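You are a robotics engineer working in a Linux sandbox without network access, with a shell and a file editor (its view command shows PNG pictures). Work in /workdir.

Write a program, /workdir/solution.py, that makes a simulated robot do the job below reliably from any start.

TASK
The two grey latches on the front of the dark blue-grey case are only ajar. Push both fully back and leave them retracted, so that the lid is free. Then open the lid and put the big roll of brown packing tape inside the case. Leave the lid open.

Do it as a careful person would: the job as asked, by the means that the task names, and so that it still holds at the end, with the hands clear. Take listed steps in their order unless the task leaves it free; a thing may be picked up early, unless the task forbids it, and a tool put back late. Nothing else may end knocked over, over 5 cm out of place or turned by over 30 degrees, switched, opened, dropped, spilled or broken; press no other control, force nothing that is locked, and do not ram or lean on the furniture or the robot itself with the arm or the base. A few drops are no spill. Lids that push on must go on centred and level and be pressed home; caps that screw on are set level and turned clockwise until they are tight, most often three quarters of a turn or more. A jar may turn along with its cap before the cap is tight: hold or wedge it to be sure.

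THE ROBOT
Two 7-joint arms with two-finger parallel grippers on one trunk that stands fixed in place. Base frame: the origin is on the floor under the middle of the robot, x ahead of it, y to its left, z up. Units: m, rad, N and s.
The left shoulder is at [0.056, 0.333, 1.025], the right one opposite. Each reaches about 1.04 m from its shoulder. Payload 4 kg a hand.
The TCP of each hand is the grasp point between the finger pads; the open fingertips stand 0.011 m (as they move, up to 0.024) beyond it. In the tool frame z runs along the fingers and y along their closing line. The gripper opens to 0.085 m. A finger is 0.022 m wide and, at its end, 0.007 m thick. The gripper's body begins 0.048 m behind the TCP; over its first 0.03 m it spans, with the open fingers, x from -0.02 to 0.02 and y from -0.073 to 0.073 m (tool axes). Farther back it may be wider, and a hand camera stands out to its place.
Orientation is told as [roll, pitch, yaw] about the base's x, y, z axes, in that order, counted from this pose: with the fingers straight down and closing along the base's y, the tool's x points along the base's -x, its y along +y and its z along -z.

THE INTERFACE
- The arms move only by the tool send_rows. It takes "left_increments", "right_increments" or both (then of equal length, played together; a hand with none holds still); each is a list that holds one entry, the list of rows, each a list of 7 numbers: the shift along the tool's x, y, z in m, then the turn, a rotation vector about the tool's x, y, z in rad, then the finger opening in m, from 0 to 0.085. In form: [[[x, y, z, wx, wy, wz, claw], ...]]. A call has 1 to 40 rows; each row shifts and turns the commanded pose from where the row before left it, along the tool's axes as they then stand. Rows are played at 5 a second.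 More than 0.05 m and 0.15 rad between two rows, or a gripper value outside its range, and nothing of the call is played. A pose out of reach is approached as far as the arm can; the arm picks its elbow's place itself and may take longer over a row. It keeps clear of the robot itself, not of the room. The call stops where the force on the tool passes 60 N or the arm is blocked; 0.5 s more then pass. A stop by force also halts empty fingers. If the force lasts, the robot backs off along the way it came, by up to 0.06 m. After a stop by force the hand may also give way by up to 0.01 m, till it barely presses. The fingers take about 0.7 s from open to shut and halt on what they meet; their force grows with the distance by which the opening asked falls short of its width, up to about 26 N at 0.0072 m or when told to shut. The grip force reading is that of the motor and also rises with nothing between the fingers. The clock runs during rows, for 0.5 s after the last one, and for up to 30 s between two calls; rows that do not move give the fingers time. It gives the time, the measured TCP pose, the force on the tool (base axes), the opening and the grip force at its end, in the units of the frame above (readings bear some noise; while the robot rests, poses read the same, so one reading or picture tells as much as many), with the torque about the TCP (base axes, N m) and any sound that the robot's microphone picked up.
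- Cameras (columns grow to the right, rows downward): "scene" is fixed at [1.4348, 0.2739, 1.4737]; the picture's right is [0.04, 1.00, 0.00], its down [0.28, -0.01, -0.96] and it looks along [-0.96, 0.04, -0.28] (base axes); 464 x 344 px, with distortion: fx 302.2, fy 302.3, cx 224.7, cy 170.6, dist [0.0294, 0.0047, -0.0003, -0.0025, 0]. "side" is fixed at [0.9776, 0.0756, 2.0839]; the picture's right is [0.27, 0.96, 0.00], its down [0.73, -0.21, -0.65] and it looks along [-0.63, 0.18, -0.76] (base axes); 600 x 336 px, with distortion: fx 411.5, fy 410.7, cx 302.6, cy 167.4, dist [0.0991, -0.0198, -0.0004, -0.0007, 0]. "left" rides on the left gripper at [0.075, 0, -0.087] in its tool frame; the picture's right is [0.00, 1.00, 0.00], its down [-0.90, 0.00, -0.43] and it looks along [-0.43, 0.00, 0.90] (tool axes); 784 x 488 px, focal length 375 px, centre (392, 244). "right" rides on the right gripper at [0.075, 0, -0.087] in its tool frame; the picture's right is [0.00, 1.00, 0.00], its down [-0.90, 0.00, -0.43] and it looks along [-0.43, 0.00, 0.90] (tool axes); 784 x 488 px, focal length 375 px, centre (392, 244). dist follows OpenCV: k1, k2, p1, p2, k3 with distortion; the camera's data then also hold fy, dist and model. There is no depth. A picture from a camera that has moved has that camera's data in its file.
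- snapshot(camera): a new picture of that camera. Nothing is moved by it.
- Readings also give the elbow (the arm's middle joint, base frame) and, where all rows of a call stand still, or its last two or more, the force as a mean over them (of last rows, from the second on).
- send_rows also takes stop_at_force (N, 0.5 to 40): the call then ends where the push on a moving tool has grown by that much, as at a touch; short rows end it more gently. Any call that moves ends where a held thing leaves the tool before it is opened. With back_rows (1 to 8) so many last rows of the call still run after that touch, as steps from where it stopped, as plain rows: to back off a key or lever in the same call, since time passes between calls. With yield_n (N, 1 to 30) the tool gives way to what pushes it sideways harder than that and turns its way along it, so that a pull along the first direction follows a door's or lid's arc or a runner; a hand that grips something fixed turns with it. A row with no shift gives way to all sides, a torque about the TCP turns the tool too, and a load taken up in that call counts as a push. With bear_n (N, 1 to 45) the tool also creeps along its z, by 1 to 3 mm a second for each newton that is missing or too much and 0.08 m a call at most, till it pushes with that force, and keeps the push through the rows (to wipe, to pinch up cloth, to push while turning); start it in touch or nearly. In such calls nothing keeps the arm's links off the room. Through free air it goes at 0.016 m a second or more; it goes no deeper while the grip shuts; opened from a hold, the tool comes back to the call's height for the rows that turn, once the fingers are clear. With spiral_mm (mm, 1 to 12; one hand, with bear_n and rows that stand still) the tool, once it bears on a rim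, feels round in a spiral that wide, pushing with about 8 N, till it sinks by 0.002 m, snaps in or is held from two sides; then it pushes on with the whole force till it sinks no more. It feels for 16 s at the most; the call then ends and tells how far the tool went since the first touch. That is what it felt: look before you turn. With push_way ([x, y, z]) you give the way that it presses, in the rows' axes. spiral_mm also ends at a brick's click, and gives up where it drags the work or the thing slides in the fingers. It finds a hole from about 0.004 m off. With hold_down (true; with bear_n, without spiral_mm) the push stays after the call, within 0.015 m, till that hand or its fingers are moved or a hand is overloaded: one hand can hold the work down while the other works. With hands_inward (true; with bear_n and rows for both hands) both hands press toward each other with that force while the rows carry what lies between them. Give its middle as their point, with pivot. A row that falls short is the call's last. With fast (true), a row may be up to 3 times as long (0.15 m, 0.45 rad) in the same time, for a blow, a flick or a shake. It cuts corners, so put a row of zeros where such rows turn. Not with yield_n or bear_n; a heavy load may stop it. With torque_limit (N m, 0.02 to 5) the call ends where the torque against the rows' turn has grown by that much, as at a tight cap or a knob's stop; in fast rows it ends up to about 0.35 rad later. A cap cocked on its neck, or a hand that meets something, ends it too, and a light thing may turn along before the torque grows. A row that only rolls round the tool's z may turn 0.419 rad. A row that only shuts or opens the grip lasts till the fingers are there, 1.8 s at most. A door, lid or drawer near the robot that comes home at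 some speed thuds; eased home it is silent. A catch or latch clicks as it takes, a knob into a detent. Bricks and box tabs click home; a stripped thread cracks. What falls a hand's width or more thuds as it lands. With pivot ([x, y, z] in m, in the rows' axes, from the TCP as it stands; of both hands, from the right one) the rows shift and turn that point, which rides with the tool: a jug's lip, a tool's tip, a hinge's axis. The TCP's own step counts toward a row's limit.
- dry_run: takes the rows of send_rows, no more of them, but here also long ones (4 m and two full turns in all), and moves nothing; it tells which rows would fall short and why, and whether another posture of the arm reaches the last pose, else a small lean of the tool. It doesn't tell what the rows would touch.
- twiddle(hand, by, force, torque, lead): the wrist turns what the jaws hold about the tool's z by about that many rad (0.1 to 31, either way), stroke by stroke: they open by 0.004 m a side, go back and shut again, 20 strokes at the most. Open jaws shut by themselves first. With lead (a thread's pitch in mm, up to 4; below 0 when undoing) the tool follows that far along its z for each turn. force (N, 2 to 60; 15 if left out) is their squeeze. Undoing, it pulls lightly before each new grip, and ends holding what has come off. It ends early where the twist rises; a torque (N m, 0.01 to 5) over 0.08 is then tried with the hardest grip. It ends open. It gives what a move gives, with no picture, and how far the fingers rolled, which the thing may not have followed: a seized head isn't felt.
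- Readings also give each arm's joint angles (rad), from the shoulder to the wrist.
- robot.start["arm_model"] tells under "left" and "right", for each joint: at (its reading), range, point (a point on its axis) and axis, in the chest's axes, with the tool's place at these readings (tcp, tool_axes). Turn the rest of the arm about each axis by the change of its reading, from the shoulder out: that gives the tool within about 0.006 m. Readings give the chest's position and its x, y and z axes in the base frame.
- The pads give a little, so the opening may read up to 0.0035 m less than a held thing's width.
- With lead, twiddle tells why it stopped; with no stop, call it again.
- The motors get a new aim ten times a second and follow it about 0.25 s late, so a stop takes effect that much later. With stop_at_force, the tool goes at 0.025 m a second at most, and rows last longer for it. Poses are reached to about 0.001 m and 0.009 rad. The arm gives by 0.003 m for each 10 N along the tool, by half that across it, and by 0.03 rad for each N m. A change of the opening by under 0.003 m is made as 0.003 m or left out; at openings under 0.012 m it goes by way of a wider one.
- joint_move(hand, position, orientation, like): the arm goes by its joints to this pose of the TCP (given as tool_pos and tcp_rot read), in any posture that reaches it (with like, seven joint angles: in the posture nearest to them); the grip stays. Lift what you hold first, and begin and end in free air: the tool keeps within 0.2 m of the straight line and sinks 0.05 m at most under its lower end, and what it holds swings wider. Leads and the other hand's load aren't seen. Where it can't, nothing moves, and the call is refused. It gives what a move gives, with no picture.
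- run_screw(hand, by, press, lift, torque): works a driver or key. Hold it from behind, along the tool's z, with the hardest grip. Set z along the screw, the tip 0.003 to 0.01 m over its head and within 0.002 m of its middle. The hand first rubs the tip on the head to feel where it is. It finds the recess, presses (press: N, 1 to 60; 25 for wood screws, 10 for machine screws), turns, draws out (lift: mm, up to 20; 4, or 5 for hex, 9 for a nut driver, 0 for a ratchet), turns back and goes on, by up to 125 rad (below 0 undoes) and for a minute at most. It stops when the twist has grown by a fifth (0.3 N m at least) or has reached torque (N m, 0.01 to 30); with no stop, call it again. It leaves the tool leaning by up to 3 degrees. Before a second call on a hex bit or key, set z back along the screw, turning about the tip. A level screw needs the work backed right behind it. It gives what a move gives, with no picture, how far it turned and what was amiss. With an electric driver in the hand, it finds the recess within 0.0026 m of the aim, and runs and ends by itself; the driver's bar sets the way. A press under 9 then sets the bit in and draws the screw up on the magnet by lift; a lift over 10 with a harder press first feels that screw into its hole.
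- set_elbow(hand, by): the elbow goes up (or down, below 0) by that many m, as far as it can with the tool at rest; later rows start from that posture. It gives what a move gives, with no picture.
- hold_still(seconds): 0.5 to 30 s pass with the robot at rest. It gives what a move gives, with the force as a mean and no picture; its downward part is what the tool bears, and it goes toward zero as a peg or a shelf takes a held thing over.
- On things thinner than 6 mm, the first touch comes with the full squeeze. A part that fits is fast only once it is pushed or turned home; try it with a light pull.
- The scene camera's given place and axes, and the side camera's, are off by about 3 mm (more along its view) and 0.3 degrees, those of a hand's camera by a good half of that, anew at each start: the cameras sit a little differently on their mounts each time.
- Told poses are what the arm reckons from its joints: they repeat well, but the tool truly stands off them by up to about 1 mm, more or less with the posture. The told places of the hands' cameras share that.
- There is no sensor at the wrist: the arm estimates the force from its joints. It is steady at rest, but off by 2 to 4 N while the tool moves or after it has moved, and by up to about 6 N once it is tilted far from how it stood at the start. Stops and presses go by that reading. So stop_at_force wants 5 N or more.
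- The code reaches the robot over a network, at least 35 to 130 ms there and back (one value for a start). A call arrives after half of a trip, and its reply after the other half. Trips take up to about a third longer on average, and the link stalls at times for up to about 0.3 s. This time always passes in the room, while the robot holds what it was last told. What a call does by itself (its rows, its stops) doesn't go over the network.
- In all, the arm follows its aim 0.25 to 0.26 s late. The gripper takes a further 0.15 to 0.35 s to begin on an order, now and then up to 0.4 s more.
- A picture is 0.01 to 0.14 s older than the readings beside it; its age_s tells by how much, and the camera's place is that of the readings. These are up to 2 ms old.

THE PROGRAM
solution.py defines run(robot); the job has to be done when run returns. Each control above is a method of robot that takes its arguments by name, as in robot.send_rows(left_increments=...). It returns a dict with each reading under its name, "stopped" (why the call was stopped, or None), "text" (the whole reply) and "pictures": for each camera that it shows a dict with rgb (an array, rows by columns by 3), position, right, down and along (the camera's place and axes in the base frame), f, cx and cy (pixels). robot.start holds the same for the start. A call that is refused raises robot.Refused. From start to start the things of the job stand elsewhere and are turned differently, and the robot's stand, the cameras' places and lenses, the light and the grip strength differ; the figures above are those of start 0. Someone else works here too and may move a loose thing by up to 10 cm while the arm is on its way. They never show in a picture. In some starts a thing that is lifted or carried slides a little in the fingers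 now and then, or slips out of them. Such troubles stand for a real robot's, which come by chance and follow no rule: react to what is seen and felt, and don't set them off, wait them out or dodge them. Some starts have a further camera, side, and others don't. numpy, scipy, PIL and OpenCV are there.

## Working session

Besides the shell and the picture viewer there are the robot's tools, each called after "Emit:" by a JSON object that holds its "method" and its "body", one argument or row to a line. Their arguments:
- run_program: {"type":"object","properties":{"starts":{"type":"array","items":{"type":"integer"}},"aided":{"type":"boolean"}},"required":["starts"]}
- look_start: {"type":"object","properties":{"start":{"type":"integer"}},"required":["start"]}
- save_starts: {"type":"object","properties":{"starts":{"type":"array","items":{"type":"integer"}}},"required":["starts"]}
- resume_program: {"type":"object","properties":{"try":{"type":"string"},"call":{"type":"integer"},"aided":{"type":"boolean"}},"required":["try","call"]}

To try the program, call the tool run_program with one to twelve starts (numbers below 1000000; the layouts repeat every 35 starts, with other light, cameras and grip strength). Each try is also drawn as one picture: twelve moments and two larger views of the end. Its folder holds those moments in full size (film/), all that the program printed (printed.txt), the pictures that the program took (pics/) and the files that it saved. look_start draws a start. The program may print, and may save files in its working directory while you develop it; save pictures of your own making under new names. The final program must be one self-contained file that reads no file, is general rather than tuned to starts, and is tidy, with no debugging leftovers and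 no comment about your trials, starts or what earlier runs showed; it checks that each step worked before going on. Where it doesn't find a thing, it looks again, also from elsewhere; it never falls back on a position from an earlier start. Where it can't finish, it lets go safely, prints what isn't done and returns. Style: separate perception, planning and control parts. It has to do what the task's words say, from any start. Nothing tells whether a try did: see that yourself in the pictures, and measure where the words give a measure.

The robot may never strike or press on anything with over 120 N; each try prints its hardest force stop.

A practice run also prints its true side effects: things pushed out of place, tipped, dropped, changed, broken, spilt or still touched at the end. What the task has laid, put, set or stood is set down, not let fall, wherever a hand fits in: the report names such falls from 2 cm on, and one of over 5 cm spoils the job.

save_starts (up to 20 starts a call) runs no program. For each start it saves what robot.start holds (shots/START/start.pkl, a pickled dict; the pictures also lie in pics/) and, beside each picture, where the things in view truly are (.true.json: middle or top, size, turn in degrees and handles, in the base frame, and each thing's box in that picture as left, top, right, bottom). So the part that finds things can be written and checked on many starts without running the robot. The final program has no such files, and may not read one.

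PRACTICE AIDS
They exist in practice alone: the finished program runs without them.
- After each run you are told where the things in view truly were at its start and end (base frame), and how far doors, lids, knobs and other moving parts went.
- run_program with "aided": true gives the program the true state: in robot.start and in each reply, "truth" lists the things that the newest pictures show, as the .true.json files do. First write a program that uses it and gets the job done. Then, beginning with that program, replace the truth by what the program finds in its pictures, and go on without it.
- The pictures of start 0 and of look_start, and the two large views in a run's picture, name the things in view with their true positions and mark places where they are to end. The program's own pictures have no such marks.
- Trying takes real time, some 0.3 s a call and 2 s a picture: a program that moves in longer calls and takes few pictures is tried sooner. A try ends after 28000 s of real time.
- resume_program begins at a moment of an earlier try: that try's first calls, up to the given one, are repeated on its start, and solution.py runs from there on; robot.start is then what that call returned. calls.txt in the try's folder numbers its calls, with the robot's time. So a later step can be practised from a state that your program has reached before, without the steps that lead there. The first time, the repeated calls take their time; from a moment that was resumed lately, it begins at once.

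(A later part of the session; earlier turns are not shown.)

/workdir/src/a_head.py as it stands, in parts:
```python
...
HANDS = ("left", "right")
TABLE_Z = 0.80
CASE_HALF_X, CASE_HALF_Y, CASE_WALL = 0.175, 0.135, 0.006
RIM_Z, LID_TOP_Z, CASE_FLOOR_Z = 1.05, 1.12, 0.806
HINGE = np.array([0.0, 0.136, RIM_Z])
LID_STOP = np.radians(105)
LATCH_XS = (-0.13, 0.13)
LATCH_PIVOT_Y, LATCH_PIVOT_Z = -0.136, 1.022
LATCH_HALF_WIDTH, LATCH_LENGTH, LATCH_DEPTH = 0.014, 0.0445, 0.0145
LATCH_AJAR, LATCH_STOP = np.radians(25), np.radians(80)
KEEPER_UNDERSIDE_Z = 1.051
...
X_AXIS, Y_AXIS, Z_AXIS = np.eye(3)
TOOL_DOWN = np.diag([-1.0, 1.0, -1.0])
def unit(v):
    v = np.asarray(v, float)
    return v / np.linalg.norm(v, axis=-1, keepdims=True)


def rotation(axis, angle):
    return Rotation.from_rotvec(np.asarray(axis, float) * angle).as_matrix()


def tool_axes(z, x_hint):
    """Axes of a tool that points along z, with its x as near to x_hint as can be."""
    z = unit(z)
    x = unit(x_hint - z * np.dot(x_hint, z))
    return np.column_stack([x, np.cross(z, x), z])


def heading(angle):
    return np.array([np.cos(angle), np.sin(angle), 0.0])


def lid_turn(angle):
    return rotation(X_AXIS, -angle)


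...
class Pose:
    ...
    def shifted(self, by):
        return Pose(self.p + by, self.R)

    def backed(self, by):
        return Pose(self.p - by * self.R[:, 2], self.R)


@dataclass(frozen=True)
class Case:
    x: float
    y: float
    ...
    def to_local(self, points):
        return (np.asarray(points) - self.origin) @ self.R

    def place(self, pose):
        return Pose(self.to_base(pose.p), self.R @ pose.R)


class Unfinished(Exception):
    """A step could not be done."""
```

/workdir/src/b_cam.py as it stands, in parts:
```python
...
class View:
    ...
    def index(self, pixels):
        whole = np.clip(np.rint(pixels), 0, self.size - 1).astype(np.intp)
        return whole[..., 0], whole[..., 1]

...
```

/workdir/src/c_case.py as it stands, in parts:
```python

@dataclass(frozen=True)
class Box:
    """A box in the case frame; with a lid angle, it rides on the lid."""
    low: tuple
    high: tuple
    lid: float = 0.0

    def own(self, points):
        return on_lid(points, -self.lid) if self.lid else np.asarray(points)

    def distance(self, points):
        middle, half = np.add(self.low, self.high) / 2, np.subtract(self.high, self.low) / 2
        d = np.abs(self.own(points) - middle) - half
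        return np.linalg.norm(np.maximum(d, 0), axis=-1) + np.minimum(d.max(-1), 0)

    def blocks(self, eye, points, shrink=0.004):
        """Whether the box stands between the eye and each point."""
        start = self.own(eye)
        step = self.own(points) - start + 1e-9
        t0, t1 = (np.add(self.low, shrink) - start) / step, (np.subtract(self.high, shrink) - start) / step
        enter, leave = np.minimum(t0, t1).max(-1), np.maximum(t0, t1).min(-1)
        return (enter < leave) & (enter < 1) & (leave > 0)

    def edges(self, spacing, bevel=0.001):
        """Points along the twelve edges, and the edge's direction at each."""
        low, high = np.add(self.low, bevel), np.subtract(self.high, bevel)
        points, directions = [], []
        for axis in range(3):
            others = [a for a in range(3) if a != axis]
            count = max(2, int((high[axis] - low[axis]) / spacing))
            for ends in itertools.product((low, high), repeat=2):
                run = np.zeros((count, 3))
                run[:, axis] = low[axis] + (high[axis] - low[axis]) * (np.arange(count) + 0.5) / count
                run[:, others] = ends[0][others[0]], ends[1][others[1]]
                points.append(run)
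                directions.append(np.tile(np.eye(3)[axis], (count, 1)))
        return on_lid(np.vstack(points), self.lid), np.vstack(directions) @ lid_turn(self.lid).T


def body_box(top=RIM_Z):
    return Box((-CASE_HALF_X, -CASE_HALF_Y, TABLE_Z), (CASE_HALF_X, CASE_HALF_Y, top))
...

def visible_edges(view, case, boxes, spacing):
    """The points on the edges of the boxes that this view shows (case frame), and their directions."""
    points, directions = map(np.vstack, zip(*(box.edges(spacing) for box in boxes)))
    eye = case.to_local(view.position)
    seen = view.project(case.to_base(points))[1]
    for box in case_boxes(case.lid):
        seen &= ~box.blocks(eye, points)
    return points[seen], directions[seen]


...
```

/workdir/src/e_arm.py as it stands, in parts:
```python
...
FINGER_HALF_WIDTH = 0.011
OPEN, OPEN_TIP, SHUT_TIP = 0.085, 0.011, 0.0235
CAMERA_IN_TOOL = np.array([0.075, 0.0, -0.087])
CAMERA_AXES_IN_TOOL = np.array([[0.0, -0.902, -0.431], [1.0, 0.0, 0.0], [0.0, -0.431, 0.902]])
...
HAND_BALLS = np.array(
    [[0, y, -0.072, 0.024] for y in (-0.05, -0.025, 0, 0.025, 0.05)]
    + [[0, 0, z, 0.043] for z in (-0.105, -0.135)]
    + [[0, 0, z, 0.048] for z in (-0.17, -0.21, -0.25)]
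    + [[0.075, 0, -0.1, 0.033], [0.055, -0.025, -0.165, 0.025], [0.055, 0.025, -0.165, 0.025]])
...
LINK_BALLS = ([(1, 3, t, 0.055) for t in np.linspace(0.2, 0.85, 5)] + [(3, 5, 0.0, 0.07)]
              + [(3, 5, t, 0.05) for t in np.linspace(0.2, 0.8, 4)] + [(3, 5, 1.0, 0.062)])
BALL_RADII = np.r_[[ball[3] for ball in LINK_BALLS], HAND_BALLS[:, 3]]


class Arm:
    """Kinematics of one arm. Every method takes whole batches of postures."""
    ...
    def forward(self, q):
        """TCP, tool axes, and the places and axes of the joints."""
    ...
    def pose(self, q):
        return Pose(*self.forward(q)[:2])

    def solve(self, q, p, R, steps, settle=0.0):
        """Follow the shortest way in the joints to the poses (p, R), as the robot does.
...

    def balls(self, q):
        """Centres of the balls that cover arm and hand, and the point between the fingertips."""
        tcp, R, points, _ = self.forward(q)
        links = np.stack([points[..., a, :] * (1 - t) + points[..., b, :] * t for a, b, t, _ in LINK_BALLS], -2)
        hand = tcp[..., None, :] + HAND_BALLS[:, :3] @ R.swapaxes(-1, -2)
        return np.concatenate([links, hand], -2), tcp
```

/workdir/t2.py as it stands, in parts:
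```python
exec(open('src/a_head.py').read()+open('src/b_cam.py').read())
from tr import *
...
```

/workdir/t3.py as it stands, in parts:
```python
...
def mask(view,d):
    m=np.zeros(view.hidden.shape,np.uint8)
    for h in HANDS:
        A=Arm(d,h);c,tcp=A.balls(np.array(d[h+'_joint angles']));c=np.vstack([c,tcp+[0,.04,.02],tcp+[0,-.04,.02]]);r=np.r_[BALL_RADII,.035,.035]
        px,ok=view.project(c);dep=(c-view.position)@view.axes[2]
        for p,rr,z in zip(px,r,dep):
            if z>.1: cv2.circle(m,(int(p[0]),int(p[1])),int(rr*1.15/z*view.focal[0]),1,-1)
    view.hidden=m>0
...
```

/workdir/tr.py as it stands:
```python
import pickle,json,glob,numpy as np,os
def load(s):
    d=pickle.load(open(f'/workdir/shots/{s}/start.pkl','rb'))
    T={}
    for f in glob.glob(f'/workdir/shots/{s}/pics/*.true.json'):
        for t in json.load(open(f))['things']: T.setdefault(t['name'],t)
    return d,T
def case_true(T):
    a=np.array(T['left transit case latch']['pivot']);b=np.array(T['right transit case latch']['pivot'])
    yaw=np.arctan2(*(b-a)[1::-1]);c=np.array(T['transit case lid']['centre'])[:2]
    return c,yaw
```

```bash
cd /workdir; python3 - <<'E'
s=open('src/c_case.py').read()
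i=s.index('@dataclass(frozen=True)\nclass Box');j=s.index('def visible_edges')
s=s[:i]+s[j:]
open('src/c_case.py','w').write(s)
h=open('src/a_head.py').read()
i=h.index('def lid_turn');j=h.index('@dataclass(frozen=True)\nclass Pose')
h=h[:i]+'''def swung(points, angle, pivot):
    """Points turned by angle about a line along x through pivot."""
    return (np.asarray(points) - pivot) @ rotation(X_AXIS, angle).T + pivot


'''+h[j:]
h=h.replace("LATCH_PIVOT_Y, LATCH_PIVOT_Z = -0.136, 1.022","LATCH_PIVOT = np.array([0.0, -0.136, 1.022])")
h=h.replace('''        return Pose(self.p - by * self.R[:, 2], self.R)
''','''        return Pose(self.p - by * self.R[:, 2], self.R)

    def with_lid(self, angle):
        """This pose (case frame) carried along by the lid as it opens by angle."""
        return Pose(swung(self.p, -angle, HINGE), rotation(X_AXIS, -angle) @ self.R)
''')
h=h.replace('''class Unfinished''','''@dataclass(frozen=True)
class Box:
    """A box in the case frame, perhaps swung about a line along x."""
    low: tuple
    high: tuple
    angle: float = 0.0
    pivot: tuple = (0.0, 0.0, 0.0)

    def own(self, points):
        return swung(points, -self.angle, self.pivot) if self.angle else np.asarray(points)

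    def distance(self, points):
        middle, half = np.add(self.low, self.high) / 2, np.subtract(self.high, self.low) / 2
        d = np.abs(self.own(points) - middle) - half
        return np.linalg.norm(np.maximum(d, 0), axis=-1) + np.minimum(d.max(-1), 0)

    def blocks(self, eye, points, shrink=0.0025):
        """Whether the box stands between the eye and each point."""
        start = self.own(eye)
        step = self.own(points) - start + 1e-9
        shrink = np.minimum(shrink, 0.15 * np.subtract(self.high, self.low))
        t0, t1 = (self.low + shrink - start) / step, (self.high - shrink - start) / step
        enter, leave = np.minimum(t0, t1).max(-1), np.maximum(t0, t1).min(-1)
        return (enter < leave) & (enter < 1) & (leave > 0)

    def edges(self, spacing, bevel=0.001):
        """Points along the twelve edges, and the edge's direction at each."""
        low, high = np.add(self.low, bevel), np.subtract(self.high, bevel)
        points, directions = [], []
        for axis in range(3):
            others = [a for a in range(3) if a != axis]
            count = int((high[axis] - low[axis]) / spacing)
            for ends in itertools.product((low, high), repeat=2):
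                run = np.zeros((count, 3))
                run[:, axis] = np.linspace(low[axis], high[axis], 2 * count + 1)[1::2]
                run[:, others] = ends[0][others[0]], ends[1][others[1]]
                points.append(run)
                directions.append(np.tile(np.eye(3)[axis], (count, 1)))
        return swung(np.vstack(points), self.angle, self.pivot), swung(np.vstack(directions), self.angle, 0.0)


def body_box(top=RIM_Z):
    return Box((-CASE_HALF_X, -CASE_HALF_Y, TABLE_Z), (CASE_HALF_X, CASE_HALF_Y, top))


def lid_box(angle):
    return Box((-CASE_HALF_X, -CASE_HALF_Y, RIM_Z), (CASE_HALF_X, CASE_HALF_Y, LID_TOP_Z), -angle, HINGE)


def case_boxes(lid):
    return [body_box(), lid_box(lid)] if lid else [body_box(LID_TOP_Z)]


def wall_boxes():
    x, y, t = CASE_HALF_X, CASE_HALF_Y, CASE_WALL
    spans = [(-x, -y, t - x, y), (x - t, -y, x, y), (-x, -y, x, t - y), (-x, y - t, x, y)]
    return [Box((x0, y0, TABLE_Z), (x1, y1, RIM_Z)) for x0, y0, x1, y1 in spans]


def latch_boxes(x, angle):
    """The plate and the hook of the latch at x."""
    def part(out_from, up_from):
        low = LATCH_PIVOT + [x - LATCH_HALF_WIDTH, -LATCH_DEPTH, up_from]
        return Box(low, LATCH_PIVOT + [x + LATCH_HALF_WIDTH, -out_from, LATCH_LENGTH], angle, LATCH_PIVOT)
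    return [part(0.0105, -0.003), part(0.0015, LATCH_LENGTH - 0.006)]


def latch_tip(x, angle):
    """The middle of the free edge of a latch's hook."""
    return swung(LATCH_PIVOT + [x, -0.0015, LATCH_LENGTH], angle, LATCH_PIVOT)


class Unfinished''')
open('src/a_head.py','w').write(h)
E
cat > src/f_plan.py <<'E'

def finger_balls(opening):
    return np.array([[0, s * (opening / 2 + out), z, r] for s in (-1, 1)
                     for out, z, r in ((0.003, 0.012, 0.013), (0.008, -0.012, 0.016), (0.018, -0.038, 0.018))])


def segment_distance(points, a, b):
    along = np.clip((points - a) @ (b - a) / ((b - a) @ (b - a) + 1e-12), 0, 1)
    return np.linalg.norm(points - a - along[..., None] * (b - a), axis=-1)


FITTINGS = Box((-0.15, -0.185, 1.0), (0.15, -CASE_HALF_Y, 1.065))
MAST = [(np.array([-0.08, 0, 0.7]), np.array([-0.08, 0, 1.5]), 0.04),
        (np.array([-0.08, 0, 1.55]), np.array([-0.08, 0, 1.55]), 0.13)]
CLUTTER_TOP_Z = 0.97
REAR_LIMIT_X = -0.4


@dataclass(frozen=True)
class Scene:
    """What an arm has to keep clear of at one point of a route."""
    case: Case
    boxes: list
    fingers: float = None            # their opening, or None where they are meant to touch the case
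    hand_floor: float = CLUTTER_TOP_Z

    def clearance(self, arm, q, other_arm):
        tool_balls = HAND_BALLS if self.fingers is None else np.vstack([HAND_BALLS, finger_balls(self.fingers)])
        centres, radii, joints = arm.balls(q, tool_balls)
        links = len(LINK_BALLS)
        floor = np.where(np.arange(len(radii)) < links, CLUTTER_TOP_Z - 0.04, self.hand_floor)
        gaps = [centres[..., 2] - floor, centres[..., 0] - REAR_LIMIT_X]
        if self.case:
            local = self.case.to_local(centres)
            gaps += [box.distance(local) for box in self.boxes]
        gaps += [segment_distance(centres, a, b) - r - 0.02 for a, b, r in MAST + other_arm]
        gap = (np.min(gaps, 0) - radii).min(-1)
        column = segment_distance(centres[..., links - 2:, :], arm.shoulder * [1, 1, 0], arm.shoulder) - 0.075
        upper_arm = np.linalg.norm(centres[..., links:, None, :] - centres[..., None, :4, :], axis=-1).min(-1) - 0.065
        return np.minimum(gap, np.minimum((column - radii[links - 2:]).min(-1), (upper_arm - radii[links:]).min(-1)))


def free_air(case, opening=OPEN, hand_floor=CLUTTER_TOP_Z):
    return Scene(case, case_boxes(case.lid) + [FITTINGS] if case else [], opening, hand_floor)


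@dataclass(frozen=True)
class Option:
    """One way to do a step: named waypoints in the base frame, and how little it is liked."""
    cost: float
    way: list                        # of (name, Pose)
    detail: object = None

    def part(self, *names):
        return [pose for name, pose in self.way if name in names]


@dataclass(frozen=True)
class Route:
    hand: str
    option: Option
    start: np.ndarray                # the posture at the first waypoint
    cost: float


def seed_postures(arm, p, R):
    """Elbow-up postures with the wrist in the right direction, one for each of some turns of the wrist."""
    wrist = p - 0.31 * R[:, :, 2] - arm.shoulder
    base = np.arctan2(wrist[:, 1], wrist[:, 0]) * arm.axes[0, 2]
    seeds = []
    for q5, q6, q7 in ((0, 1, -1.5), (0, 1, 1.5), (0, -1, -1.5), (0, -1, 1.5)):
        seeds.append(np.column_stack([base, np.tile([0.5, 0, 1.4, q5, q6, q7], (len(p), 1))]))
    return seeds


def rank_routes(arm, q_now, other_arm, options, scenes, least_gap=0.008):
    """Play every option through on the arm's model, from several postures; the feasible ones, best first.

    All options have the same number of waypoints, and scenes holds one scene for each."""
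    if not options:
        return []
    P = np.array([[pose.p for _, pose in option.way] for option in options])
    Rs = np.array([[pose.R for _, pose in option.way] for option in options])
    reach = np.linalg.norm(P - 0.31 * Rs[..., 2] - arm.shoulder, axis=-1)
    within = np.flatnonzero((reach.max(1) < 0.728) & (reach.min(1) > 0.25))
    if not len(within):
        return []
    seeds = seed_postures(arm, P[within, 0], Rs[within, 0]) + [np.tile(q_now, (len(within), 1))]
    which = np.tile(within, len(seeds))
    q, error = arm.solve(np.vstack(seeds), P[which, 0], Rs[which, 0], steps=25, settle=0.3)
    start, room, gap, jump = q, np.full(len(q), np.inf), np.full(len(q), np.inf), np.zeros(len(q))
    for k, scene in enumerate(scenes):
        before = max(k - 1, 0)
        turns = Rotation.from_matrix(Rs[:, before].swapaxes(1, 2) @ Rs[:, k]).as_rotvec()
        shifts = P[:, k] - P[:, before]
        count = int(np.ceil(max(np.linalg.norm(shifts[which], axis=1).max() / 0.04,
                                np.linalg.norm(turns[which], axis=1).max() / 0.25, 1)))
        for share in np.arange(1, count + 1) / count:
            if k:
                aim = Rs[which, before] @ Rotation.from_rotvec(turns[which] * share).as_matrix()
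                reached, error = arm.solve(q, P[which, before] + shifts[which] * share, aim, steps=3)
                jump, q = np.abs(reached - q).max(1), reached
            room = np.minimum(room, arm.room(q))
            gap = np.minimum(gap, scene.clearance(arm, q, other_arm))
            good = (error < 0.002) & (jump < 0.6) & (room > 0.12) & (gap > least_gap)
            which, q, start, room, gap = which[good], q[good], start[good], room[good], gap[good]
            if not len(which):
                return []
    costs = (np.array([option.cost for option in options])[which] + 0.12 * np.abs(start - q_now).max(1)
             + 4 * np.maximum(0.5 - room, 0) + 40 * np.maximum(least_gap + 0.025 - gap, 0))
    return [Route(arm.hand, options[which[i]], start[i], costs[i]) for i in np.argsort(costs)]


def joint_line(q0, q1, count):
    return np.moveaxis(np.linspace(q0, q1, count), 0, -2)


def plan_transit(arm, q0, q1, scene, other_arm, rng):
    """Postures to pass from q0 to q1 in straight, clear moves of the joints, or None."""
    ends = scene.clearance(arm, np.array([q0, q1]), other_arm)
    share = np.linspace(0, 1, 30)

    def clear(a, b, gap_a, gap_b):
        needed = np.minimum(0.04, np.minimum(gap_a + 0.1 * share, gap_b + 0.1 * (1 - share)) - 0.004)
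        return (scene.clearance(arm, joint_line(a, b, len(share)), other_arm) > needed).all(-1)

    corners = [q0, q1] if clear(q0, q1, *ends) else None
    for spread in (0.25, 0.5, 0.9):
        if corners:
            break
        vias = q0 + (q1 - q0) * rng.uniform(0.1, 0.9, (200, 1)) + rng.normal(0, spread, (200, 7))
        vias = np.clip(vias, arm.low + 0.3, arm.high - 0.3)
        vias = vias[scene.clearance(arm, vias, other_arm) > 0.05]
        vias = vias[clear(q0, vias, ends[0], 1.0) & clear(vias, q1, 1.0, ends[1])]
        if len(vias):
            corners = [q0, vias[(np.linalg.norm(vias - q0, axis=1) + np.linalg.norm(vias - q1, axis=1)).argmin()], q1]
    return corners and [q for a, b in zip(corners, corners[1:]) for q in short_hops(arm, a, b)]


def short_hops(arm, q0, q1):
    """Split a move of the joints till the tool keeps near a straight line in each part."""
    path = arm.forward(joint_line(q0, q1, 20))[0]
    if segment_distance(path, path[0], path[-1]).max() < 0.15 and path[:, 2].min() > path[[0, -1], 2].min() - 0.035:
        return [q1]
    middle = (q0 + q1) / 2
    return short_hops(arm, q0, middle) + short_hops(arm, middle, q1)

E
cat > src/g_opts.py <<'E'

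def camera_pose(eye, target, spin):
    """The tool pose that puts its camera at eye with the target above the fingers in the picture."""
    z = unit(target - eye)
    upright = tool_axes(z, np.cross(z, Z_AXIS + 1e-3))
    camera = upright @ rotation(Z_AXIS, spin) @ rotation(X_AXIS, -0.2)
    R = Rotation.from_matrix(camera @ CAMERA_AXES_IN_TOOL.T).as_matrix()
    return Pose(eye - R @ CAMERA_IN_TOOL, R)


def look_options(target, distance, bearings, elevations, rng, count=120):
    """Views of the target from within these ranges of bearing and elevation, their middles preferred."""
    options = []
    for a, b, spin in rng.uniform(-1, 1, (count, 3)):
        bearing, elevation = np.interp(a, (-1, 1), bearings), np.interp(b, (-1, 1), elevations)
        eye = target + distance * (np.cos(elevation) * heading(bearing) + np.sin(elevation) * Z_AXIS)
        cost = 0.4 * (a * a + b * b) + 0.8 * np.sin(spin * np.pi) ** 2
        options.append(Option(cost, [("look", camera_pose(eye, target, spin * np.pi))]))
    return options


def park_options(arm):
    side = np.sign(arm.shoulder[1])
    return [Option(0.02 * abs(bearing - 100), [("park", Pose(spot, rotation(Z_AXIS, yaw) @ TOOL_DOWN))])
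            for bearing in (70, 100, 130) for yaw in np.radians(np.arange(0, 360, 45))
            for spot in [arm.shoulder + 0.3 * heading(side * np.radians(bearing)) + 0.2 * Z_AXIS]]


def near_side(case):
    """-1 or 1: at which end of the case's x the robot stands."""
    return 1.0 if case.to_local(np.zeros(3))[0] > 0 else -1.0


def latch_options(case, x):
    """The shut fingers lie slantwise on the hook of the latch and carry it round to its stop."""
    options = []
    for slope, skew, flip in itertools.product(np.radians([30, 40]), np.radians(np.arange(-60, 61, 15)), (-1, 1)):
        under = np.array([0, -np.sin(slope), -np.cos(slope)])
        inward = np.array([0, np.cos(slope), -np.sin(slope)])
        z = np.cos(skew) * inward + np.sin(skew) * X_AXIS
        R = tool_axes(z, flip * np.cross(under, z))
        lead = FINGER_HALF_WIDTH * np.sin(skew)
        offset = -0.009 * under + (0.009 - abs(lead)) * inward + lead * X_AXIS - SHUT_TIP * z
        arc = [Pose(latch_tip(x, angle) + offset, R) for angle in np.linspace(LATCH_AJAR, LATCH_STOP + 0.18, 12)]
        clear = arc[0].shifted([0, -0.05, 0.05])
        way = ([("ready", clear), ("above", arc[0].shifted([0, -0.003, 0.015]))] + [("push", pose) for pose in arc]
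               + [("leave", arc[-1].shifted([0, -0.005, 0.04])), ("leave", clear)])
        options.append(Option(0.4 * abs(skew) + slope, [(name, case.place(pose)) for name, pose in way]))
    return options, [Scene(case, case_boxes(0))] * len(options[0].way)


def jaw_axes(swing, slope, pitch, flip):
    """Axes of jaws that close along the lid's normal: swung round it, sloped about the hinge and pitched."""
    level = tool_axes(Y_AXIS, flip * X_AXIS)
    return rotation(X_AXIS, -slope) @ rotation(Z_AXIS, -swing) @ rotation(X_AXIS, -pitch) @ level


LID_CAGED = np.radians(14)
LID_ANGLES = np.linspace(LID_CAGED, LID_STOP, 16)


def lid_options(case, rng, count=200):
    """The lower of the open fingers lifts the lid by a latch's keeper and slides in under the rim.

    The lid then lies loosely between the two fingers, which take it over its balance to the stop."""
    away = -near_side(case)
    corner_x, inset = -away * (CASE_HALF_X - 0.024), 0.024
    knots = np.linspace(LID_CAGED, LID_STOP, 4)
    options = []
    for _ in range(count):
        far, flip = rng.random() < 0.4, rng.choice((-1, 1))
        keeper_x = away * LATCH_XS[far]
        hook_swing = np.radians(50 if far else rng.choice((50, 60, 70)))
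        swings = np.radians(np.sort(rng.uniform(20, 100, 4)))
        swings[0] = np.radians(40) if far else hook_swing
        xs = np.full(4, corner_x)
        if far:
            sliding = rng.choice((1, 2))
            xs[:sliding + 1] = np.linspace(keeper_x, corner_x, sliding + 1)
            swings[:sliding + 1] = np.minimum(swings[:sliding + 1], swings[0])
        pitches = np.radians(np.r_[0, rng.choice((0, 0, -8, -15), 3)])

        R = jaw_axes(away * hook_swing, np.radians(12), 0, flip)
        up = R[:, 1] * np.sign(R[2, 1])
        lead = FINGER_HALF_WIDTH * R[:, 0] * np.sign(R[1, 0])
        pad_corner = np.array([keeper_x + away * 0.008 + lead[0], -CASE_HALF_Y - 0.001, KEEPER_UNDERSIDE_Z - 0.0065])
        hook = Pose(pad_corner - lead + OPEN / 2 * up - OPEN_TIP * R[:, 2], R)
        way = [("ready", hook.shifted([-away * 0.04, -0.065, 0.004])), ("near", hook.shifted([-away * 0.005, -0.02, 0.002])),
               ("hook", hook), ("lift", hook.with_lid(np.radians(3))), ("lift", hook.with_lid(np.radians(6.5)))]
        for angle in LID_ANGLES:
            swing, pitch, x = (np.interp(angle, knots, values) for values in (swings, pitches, xs))
            R = jaw_axes(away * swing, 0, pitch, flip)
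            tips = np.array([x, inset - CASE_HALF_Y, (RIM_Z + LID_TOP_Z) / 2 - 0.03 * np.sin(pitch)])
            way.append(("enter" if angle == LID_CAGED else "swing", Pose(tips - OPEN_TIP * R[:, 2], R).with_lid(angle)))
        way.append(("leave", way[-1][1].backed(0.085)))
        cost = 1.0 * far + 0.3 * np.abs(np.diff(swings)).sum() + 1.0 * np.abs(pitches).max()
        options.append(Option(cost, [(name, case.place(pose)) for name, pose in way]))
    angles = [0, 0, 0, np.radians(3), np.radians(6.5), *LID_ANGLES, LID_STOP]
    return options, [Scene(case, case_boxes(angle)) for angle in angles]

E
python3 - <<'E'
s=open('/workdir/src/e_arm.py').read()
i=s.index('    def balls(')
s=s[:i]+'''    def balls(self, q, tool_balls):
        """Centres and radii of balls that cover the arm's links, followed by those that ride on the tool."""
        tcp, R, points, _ = self.forward(q)
        links = np.stack([points[..., a, :] * (1 - t) + points[..., b, :] * t for a, b, t, _ in LINK_BALLS], -2)
        riding = tcp[..., None, :] + tool_balls[:, :3] @ R.swapaxes(-1, -2)
        return np.concatenate([links, riding], -2), np.r_[[ball[3] for ball in LINK_BALLS], tool_balls[:, 3]]

    def capsules(self, q):
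        """The arm in one posture as an obstacle to the other: (from, to, radius)."""
        tcp, R, points, _ = self.forward(q)
        return [(self.shoulder * [1, 1, 0], self.shoulder, 0.06), (points[1], points[3], 0.065),
                (points[3], points[5], 0.065), (points[5], tcp - 0.03 * R[:, 2], 0.09)]

'''
s=s.replace("BALL_RADII = np.r_[[ball[3] for ball in LINK_BALLS], HAND_BALLS[:, 3]]\n","")
open('/workdir/src/e_arm.py','w').write(s)
s=open('/workdir/src/f_plan.py').read()
s=s.replace("centres, radii, joints = arm.balls","centres, radii = arm.balls")
open('/workdir/src/f_plan.py','w').write(s)
E
cat > t4.py <<'E'
import glob
exec(''.join(open(f).read() for f in sorted(glob.glob('src/[a-g]*.py'))))
from tr import *
import time,sys
np.set_printoptions(precision=2,suppress=True,linewidth=200)
rng=np.random.default_rng(0)
for s in range(35):
    d,T=load(s);c,yaw=case_true(T);K=Case(*c,yaw);t=time.time()
    A={h:Arm(d,h) for h in HANDS};q={h:np.array(d[h+'_joint angles']) for h in HANDS}
    park={}
    for h,o in zip(HANDS,HANDS[::-1]):
        r=rank_routes(A[h],q[h],A[o].capsules(q[o]),park_options(A[h]),[free_air(replace(K,lid=LID_STOP))],0.03)
        park[h]=r[0].start
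    out=[]
    for name,(opts,sc) in (('l0',latch_options(K,-.13)),('l1',latch_options(K,.13)),('lid',lid_options(K,rng))):
        for h,o in zip(HANDS,HANDS[::-1]):
            r=rank_routes(A[h],q[h],A[o].capsules(park[o]),opts,sc)
            out.append('%s %s %3d %s'%(name,h[0],len(r),'%.2f'%r[0].cost if r else '  - '))
    print('%2d'%s,' | '.join(out),'%.1fs'%(time.time()-t))
E
python3 t4.py
```

```text
 0 l0 l  72 0.70 | l0 r   0   -  | l1 l  69 0.81 | l1 r   0   -  | lid l  23 2.35 | lid r   0   -  0.8s
 1 l0 l  58 0.94 | l0 r  93 0.90 | l1 l   4 1.99 | l1 r  84 0.66 | lid l 109 1.06 | lid r   0   -  1.0s
 2 l0 l  45 1.34 | l0 r  95 0.82 | l1 l   4 2.05 | l1 r  33 1.43 | lid l 344 0.98 | lid r   0   -  1.2s
 3 l0 l  29 1.84 | l0 r  88 0.65 | l1 l   0   -  | l1 r  67 0.60 | lid l  79 1.20 | lid r   0   -  0.8s
 4 l0 l  68 0.86 | l0 r  30 1.45 | l1 l  51 1.00 | l1 r   0   -  | lid l  81 2.12 | lid r   0   -  1.0s
 5 l0 l  43 1.17 | l0 r 106 0.77 | l1 l   4 2.84 | l1 r  81 0.64 | lid l 115 1.00 | lid r   0   -  1.0s
 6 l0 l  67 1.18 | l0 r  78 0.77 | l1 l   4 2.02 | l1 r   5 3.20 | lid l 222 1.03 | lid r   0   -  1.2s
 7 l0 l  67 0.89 | l0 r   6 1.64 | l1 l  71 0.80 | l1 r   0   -  | lid l   4 2.71 | lid r   0   -  0.8s
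 8 l0 l  52 1.19 | l0 r  80 0.86 | l1 l   4 2.08 | l1 r   5 2.76 | lid l 202 0.94 | lid r   0   -  1.0s
 9 l0 l  10 2.05 | l0 r  70 1.11 | l1 l   0   -  | l1 r  97 0.81 | lid l  54 1.24 | lid r   2 2.96 0.8s
10 l0 l  62 1.00 | l0 r  33 1.35 | l1 l  50 0.94 | l1 r   0   -  | lid l  17 2.61 | lid r   0   -  0.7s
11 l0 l  15 2.38 | l0 r  98 0.84 | l1 l   0   -  | l1 r  32 1.14 | lid l 117 1.32 | lid r  27 2.48 0.9s
12 l0 l  16 1.76 | l0 r  92 0.94 | l1 l   0   -  | l1 r  86 0.79 | lid l 115 1.09 | lid r   0   -  0.8s
13 l0 l  62 1.20 | l0 r  75 0.78 | l1 l  18 2.04 | l1 r  18 1.62 | lid l 326 0.94 | lid r   0   -  1.1s
14 l0 l   0   -  | l0 r  61 0.82 | l1 l   0   -  | l1 r  78 0.65 | lid l   0   -  | lid r  21 3.54 0.7s
15 l0 l  67 0.97 | l0 r  74 0.76 | l1 l  17 2.03 | l1 r  13 2.33 | lid l 232 1.01 | lid r   0   -  1.1s
16 l0 l  10 2.04 | l0 r  77 0.94 | l1 l   0   -  | l1 r  86 0.79 | lid l  76 1.15 | lid r   3 3.90 0.8s
17 l0 l  17 2.04 | l0 r  84 0.88 | l1 l   0   -  | l1 r  76 0.78 | lid l  78 1.15 | lid r   0   -  0.8s
18 l0 l  24 2.04 | l0 r 100 0.84 | l1 l   0   -  | l1 r  38 1.14 | lid l 201 0.99 | lid r   0   -  1.1s
19 l0 l  22 1.76 | l0 r  92 0.94 | l1 l   0   -  | l1 r  90 0.79 | lid l 109 1.03 | lid r   0   -  0.9s
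20 l0 l   0   -  | l0 r  83 0.93 | l1 l   0   -  | l1 r  80 0.79 | lid l  30 1.48 | lid r  15 3.03 0.8s
21 l0 l   7 2.14 | l0 r  87 0.79 | l1 l   0   -  | l1 r  72 0.73 | lid l   0   -  | lid r  53 2.73 0.9s
22 l0 l  29 1.57 | l0 r  87 0.94 | l1 l   0   -  | l1 r  86 0.78 | lid l 119 1.10 | lid r   0   -  0.9s
23 l0 l  62 1.14 | l0 r  27 1.46 | l1 l  19 1.41 | l1 r   0   -  | lid l 296 1.20 | lid r   0   -  1.2s
24 l0 l  42 1.49 | l0 r  98 0.67 | l1 l   0   -  | l1 r  63 0.61 | lid l 124 0.87 | lid r   0   -  0.9s
25 l0 l   6 2.00 | l0 r  78 0.71 | l1 l   0   -  | l1 r  74 0.60 | lid l  23 1.37 | lid r   9 3.22 0.8s
26 l0 l  52 1.19 | l0 r  80 0.80 | l1 l   4 2.03 | l1 r  12 2.15 | lid l 213 0.92 | lid r   0   -  0.9s
27 l0 l  22 2.04 | l0 r  99 0.84 | l1 l   0   -  | l1 r  33 1.13 | lid l 179 1.10 | lid r  12 2.60 1.0s
28 l0 l  16 2.37 | l0 r  88 0.79 | l1 l   0   -  | l1 r  69 0.85 | lid l  31 1.49 | lid r  30 2.63 0.8s
29 l0 l  63 1.02 | l0 r  86 0.81 | l1 l  34 1.52 | l1 r  40 1.09 | lid l 292 1.23 | lid r   0   -  1.0s
30 l0 l  61 1.20 | l0 r  79 0.81 | l1 l  18 2.04 | l1 r  17 1.46 | lid l 311 0.99 | lid r   0   -  1.0s
31 l0 l  62 1.05 | l0 r  28 1.46 | l1 l  32 1.16 | l1 r   0   -  | lid l  67 1.96 | lid r   0   -  0.9s
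32 l0 l  15 2.06 | l0 r 101 0.84 | l1 l   0   -  | l1 r  33 1.13 | lid l 173 1.31 | lid r  28 2.60 1.0s
33 l0 l  45 1.21 | l0 r  91 0.81 | l1 l   4 2.04 | l1 r  28 1.43 | lid l 382 1.03 | lid r   0   -  1.2s
34 l0 l   0   -  | l0 r  82 0.79 | l1 l   0   -  | l1 r  72 0.85 | lid l   0   -  | lid r  51 2.37 0.7s
```

```bash
cd /workdir && ls -la . src && cat src/a_head.py src/b_cam.py
```

```text
.:
total 92
drwxr-xr-x  8 agent agent 4096 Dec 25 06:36 .
drwxr-xr-x 22 root  root  4096 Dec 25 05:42 ..
-rw-r--r--  1 agent agent  859 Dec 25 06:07 crop.py
-rw-r--r--  1 agent agent 1116 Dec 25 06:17 p1.py
drwxr-xr-x  2 agent agent 4096 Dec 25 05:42 pics
-rw-r--r--  1 agent agent 4475 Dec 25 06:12 probe_lib.py
drwxr-xr-x  8 agent agent 4096 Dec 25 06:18 runs
-rw-r--r--  1 agent agent  609 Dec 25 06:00 sheet.py
drwxr-xr-x 42 agent agent 4096 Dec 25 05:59 shots
-rw-r--r--  1 agent agent 5591 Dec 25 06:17 solution.py
drwxr-xr-x  2 agent agent 4096 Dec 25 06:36 src
drwxr-xr-x  3 agent agent 4096 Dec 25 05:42 start0
-rw-r--r--  1 agent agent  630 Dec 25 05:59 summ.py
-rw-r--r--  1 agent agent  990 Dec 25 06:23 t1.py
-rw-r--r--  1 agent agent  849 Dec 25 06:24 t2.py
-rw-r--r--  1 agent agent 1191 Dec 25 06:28 t3.py
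-rw-r--r--  1 agent agent  956 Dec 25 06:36 t4.py
-rw-r--r--  1 agent agent  671 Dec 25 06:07 tile.py
-rw-r--r--  1 agent agent  497 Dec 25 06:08 tr.py
-rw-r--r--  1 agent agent  527 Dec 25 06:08 tri.py
drwxr-xr-x  2 agent agent 4096 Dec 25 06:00 v

src:
total 52
drwxr-xr-x 2 agent agent 4096 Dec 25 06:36 .
drwxr-xr-x 8 agent agent 4096 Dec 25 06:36 ..
-rw-r--r-- 1 agent agent 6149 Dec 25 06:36 a_head.py
-rw-r--r-- 1 agent agent 2736 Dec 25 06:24 b_cam.py
-rw-r--r-- 1 agent agent 7941 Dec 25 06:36 c_case.py
-rw-r--r-- 1 agent agent 4859 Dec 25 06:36 e_arm.py
-rw-r--r-- 1 agent agent 7067 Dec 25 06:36 f_plan.py
-rw-r--r-- 1 agent agent 5530 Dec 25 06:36 g_opts.py
"""Retract both latches of the transit case, open its lid and put the roll of tape inside.

Parts: geometry, perception, planning, control, and the task that ties them together.
The case frame has its origin on the floor under the middle of the case, x along the hinge
(to the right, seen from the front), y from the front to the back and z up.
"""
import itertools
from dataclasses import dataclass, replace

import cv2
import numpy as np
from scipy import ndimage
from scipy.optimize import least_squares
from scipy.spatial.transform import Rotation

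# ======================================================================================
# Geometry: the shapes of the things, and small helpers
# ======================================================================================

HANDS = ("left", "right")
TABLE_Z = 0.80
CASE_HALF_X, CASE_HALF_Y, CASE_WALL = 0.175, 0.135, 0.006
RIM_Z, LID_TOP_Z, CASE_FLOOR_Z = 1.05, 1.12, 0.806
HINGE = np.array([0.0, 0.136, RIM_Z])
LID_STOP = np.radians(105)
LATCH_XS = (-0.13, 0.13)
LATCH_PIVOT = np.array([0.0, -0.136, 1.022])
LATCH_HALF_WIDTH, LATCH_LENGTH, LATCH_DEPTH = 0.014, 0.0445, 0.0145
LATCH_AJAR, LATCH_STOP = np.radians(25), np.radians(80)
KEEPER_UNDERSIDE_Z = 1.051
ROLL_OUTER, ROLL_INNER, ROLL_HEIGHT = 0.057, 0.038, 0.048

X_AXIS, Y_AXIS, Z_AXIS = np.eye(3)
TOOL_DOWN = np.diag([-1.0, 1.0, -1.0])


def unit(v):
    v = np.asarray(v, float)
    return v / np.linalg.norm(v, axis=-1, keepdims=True)


def rotation(axis, angle):
    return Rotation.from_rotvec(np.asarray(axis, float) * angle).as_matrix()


def tool_axes(z, x_hint):
    """Axes of a tool that points along z, with its x as near to x_hint as can be."""
    z = unit(z)
    x = unit(x_hint - z * np.dot(x_hint, z))
    return np.column_stack([x, np.cross(z, x), z])


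def heading(angle):
    return np.array([np.cos(angle), np.sin(angle), 0.0])


def swung(points, angle, pivot):
    """Points turned by angle about a line along x through pivot."""
    return (np.asarray(points) - pivot) @ rotation(X_AXIS, angle).T + pivot


@dataclass(frozen=True)
class Pose:
    p: np.ndarray
    R: np.ndarray

    def shifted(self, by):
        return Pose(self.p + by, self.R)

    def backed(self, by):
        return Pose(self.p - by * self.R[:, 2], self.R)

    def with_lid(self, angle):
        """This pose (case frame) carried along by the lid as it opens by angle."""
        return Pose(swung(self.p, -angle, HINGE), rotation(X_AXIS, -angle) @ self.R)


@dataclass(frozen=True)
class Case:
    x: float
    y: float
    yaw: float
    dz: float = 0.0
    lid: float = 0.0

    @property
    def R(self):
        return rotation(Z_AXIS, self.yaw)

    @property
    def origin(self):
        return np.array([self.x, self.y, self.dz])

    def to_base(self, points):
        return np.asarray(points) @ self.R.T + self.origin

    def to_local(self, points):
        return (np.asarray(points) - self.origin) @ self.R

    def place(self, pose):
        return Pose(self.to_base(pose.p), self.R @ pose.R)


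@dataclass(frozen=True)
class Box:
    """A box in the case frame, perhaps swung about a line along x."""
    low: tuple
    high: tuple
    angle: float = 0.0
    pivot: tuple = (0.0, 0.0, 0.0)

    def own(self, points):
        return swung(points, -self.angle, self.pivot) if self.angle else np.asarray(points)

    def distance(self, points):
        middle, half = np.add(self.low, self.high) / 2, np.subtract(self.high, self.low) / 2
        d = np.abs(self.own(points) - middle) - half
        return np.linalg.norm(np.maximum(d, 0), axis=-1) + np.minimum(d.max(-1), 0)

    def blocks(self, eye, points, shrink=0.0025):
        """Whether the box stands between the eye and each point."""
        start = self.own(eye)
        step = self.own(points) - start + 1e-9
        shrink = np.minimum(shrink, 0.15 * np.subtract(self.high, self.low))
        t0, t1 = (self.low + shrink - start) / step, (self.high - shrink - start) / step
        enter, leave = np.minimum(t0, t1).max(-1), np.maximum(t0, t1).min(-1)
        return (enter < leave) & (enter < 1) & (leave > 0)

    def edges(self, spacing, bevel=0.001):
        """Points along the twelve edges, and the edge's direction at each."""
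        low, high = np.add(self.low, bevel), np.subtract(self.high, bevel)
        points, directions = [], []
        for axis in range(3):
            others = [a for a in range(3) if a != axis]
            count = int((high[axis] - low[axis]) / spacing)
            for ends in itertools.product((low, high), repeat=2):
                run = np.zeros((count, 3))
                run[:, axis] = np.linspace(low[axis], high[axis], 2 * count + 1)[1::2]
                run[:, others] = ends[0][others[0]], ends[1][others[1]]
                points.append(run)
                directions.append(np.tile(np.eye(3)[axis], (count, 1)))
        return swung(np.vstack(points), self.angle, self.pivot), swung(np.vstack(directions), self.angle, 0.0)


def body_box(top=RIM_Z):
    return Box((-CASE_HALF_X, -CASE_HALF_Y, TABLE_Z), (CASE_HALF_X, CASE_HALF_Y, top))


def lid_box(angle):
    return Box((-CASE_HALF_X, -CASE_HALF_Y, RIM_Z), (CASE_HALF_X, CASE_HALF_Y, LID_TOP_Z), -angle, HINGE)


def case_boxes(lid):
    return [body_box(), lid_box(lid)] if lid else [body_box(LID_TOP_Z)]


def wall_boxes():
    x, y, t = CASE_HALF_X, CASE_HALF_Y, CASE_WALL
    spans = [(-x, -y, t - x, y), (x - t, -y, x, y), (-x, -y, x, t - y), (-x, y - t, x, y)]
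    return [Box((x0, y0, TABLE_Z), (x1, y1, RIM_Z)) for x0, y0, x1, y1 in spans]


def latch_boxes(x, angle):
    """The plate and the hook of the latch at x."""
    def part(out_from, up_from):
        low = LATCH_PIVOT + [x - LATCH_HALF_WIDTH, -LATCH_DEPTH, up_from]
        return Box(low, LATCH_PIVOT + [x + LATCH_HALF_WIDTH, -out_from, LATCH_LENGTH], angle, LATCH_PIVOT)
    return [part(0.0105, -0.003), part(0.0015, LATCH_LENGTH - 0.006)]


def latch_tip(x, angle):
    """The middle of the free edge of a latch's hook."""
    return swung(LATCH_PIVOT + [x, -0.0015, LATCH_LENGTH], angle, LATCH_PIVOT)


class Unfinished(Exception):
    """A step could not be done."""


# ======================================================================================
# Perception
# ======================================================================================

class View:
    """One picture together with the geometry of its camera."""

    def __init__(self, picture):
        self.rgb = np.asarray(picture["rgb"])
        self.position = np.asarray(picture["position"], float)
        self.axes = np.array([picture["right"], picture["down"], picture["along"]], float)
        self.focal = np.array([picture["f"], picture.get("fy", picture["f"])], float)
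        self.centre = np.array([picture["cx"], picture["cy"]], float) - 0.5
        self.dist = np.asarray(picture.get("dist", np.zeros(5)), float)
        self.size = np.array(self.rgb.shape[1::-1])
        self.hidden = np.zeros(self.rgb.shape[:2], bool)
        smooth = cv2.GaussianBlur(self.rgb.astype(np.float32), (0, 0), 0.8)
        self.log = np.log(smooth + 12.0)

    def project(self, points):
        """Pixels of base-frame points, and whether each is in sight."""
        local = (points - self.position) @ self.axes.T
        depth = np.maximum(local[..., 2], 1e-3)
        x, y = local[..., 0] / depth, local[..., 1] / depth
        k1, k2, p1, p2, k3 = self.dist
        r2 = x * x + y * y
        ahead = (local[..., 2] > 0.03) & (r2 < 2.0)
        r2 = np.minimum(r2, 2.0)
        radial = 1 + r2 * (k1 + r2 * (k2 + r2 * k3))
        u = x * radial + 2 * p1 * x * y + p2 * (r2 + 2 * x * x)
        v = y * radial + 2 * p2 * x * y + p1 * (r2 + 2 * y * y)
        pixels = np.stack([u, v], -1) * self.focal + self.centre
        inside = ahead & np.all((pixels > 2) & (pixels < self.size - 3), -1)
        col, row = self.index(pixels)
        return pixels, inside & ~self.hidden[row, col]

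    def index(self, pixels):
        whole = np.clip(np.rint(pixels), 0, self.size - 1).astype(np.intp)
        return whole[..., 0], whole[..., 1]

    def sample(self, image, pixels):
        """Bilinear values of an image with channels at the given pixels."""
        where = [pixels[..., 1], pixels[..., 0]]
        return np.stack([ndimage.map_coordinates(image[..., c], where, order=1, mode="nearest")
                         for c in range(image.shape[2])], -1)

    def rays(self, pixels):
        matrix = np.array([[self.focal[0], 0, self.centre[0]], [0, self.focal[1], self.centre[1]], [0, 0, 1]])
        flat = cv2.undistortPoints(np.asarray(pixels, float).reshape(-1, 1, 2), matrix, self.dist)[:, 0]
        return unit(np.column_stack([flat, np.ones(len(flat))]) @ self.axes)

    def on_plane(self, pixels, z):
        rays = self.rays(pixels)
        return self.position + rays * (z - self.position[2]) / rays[:, 2:]
```

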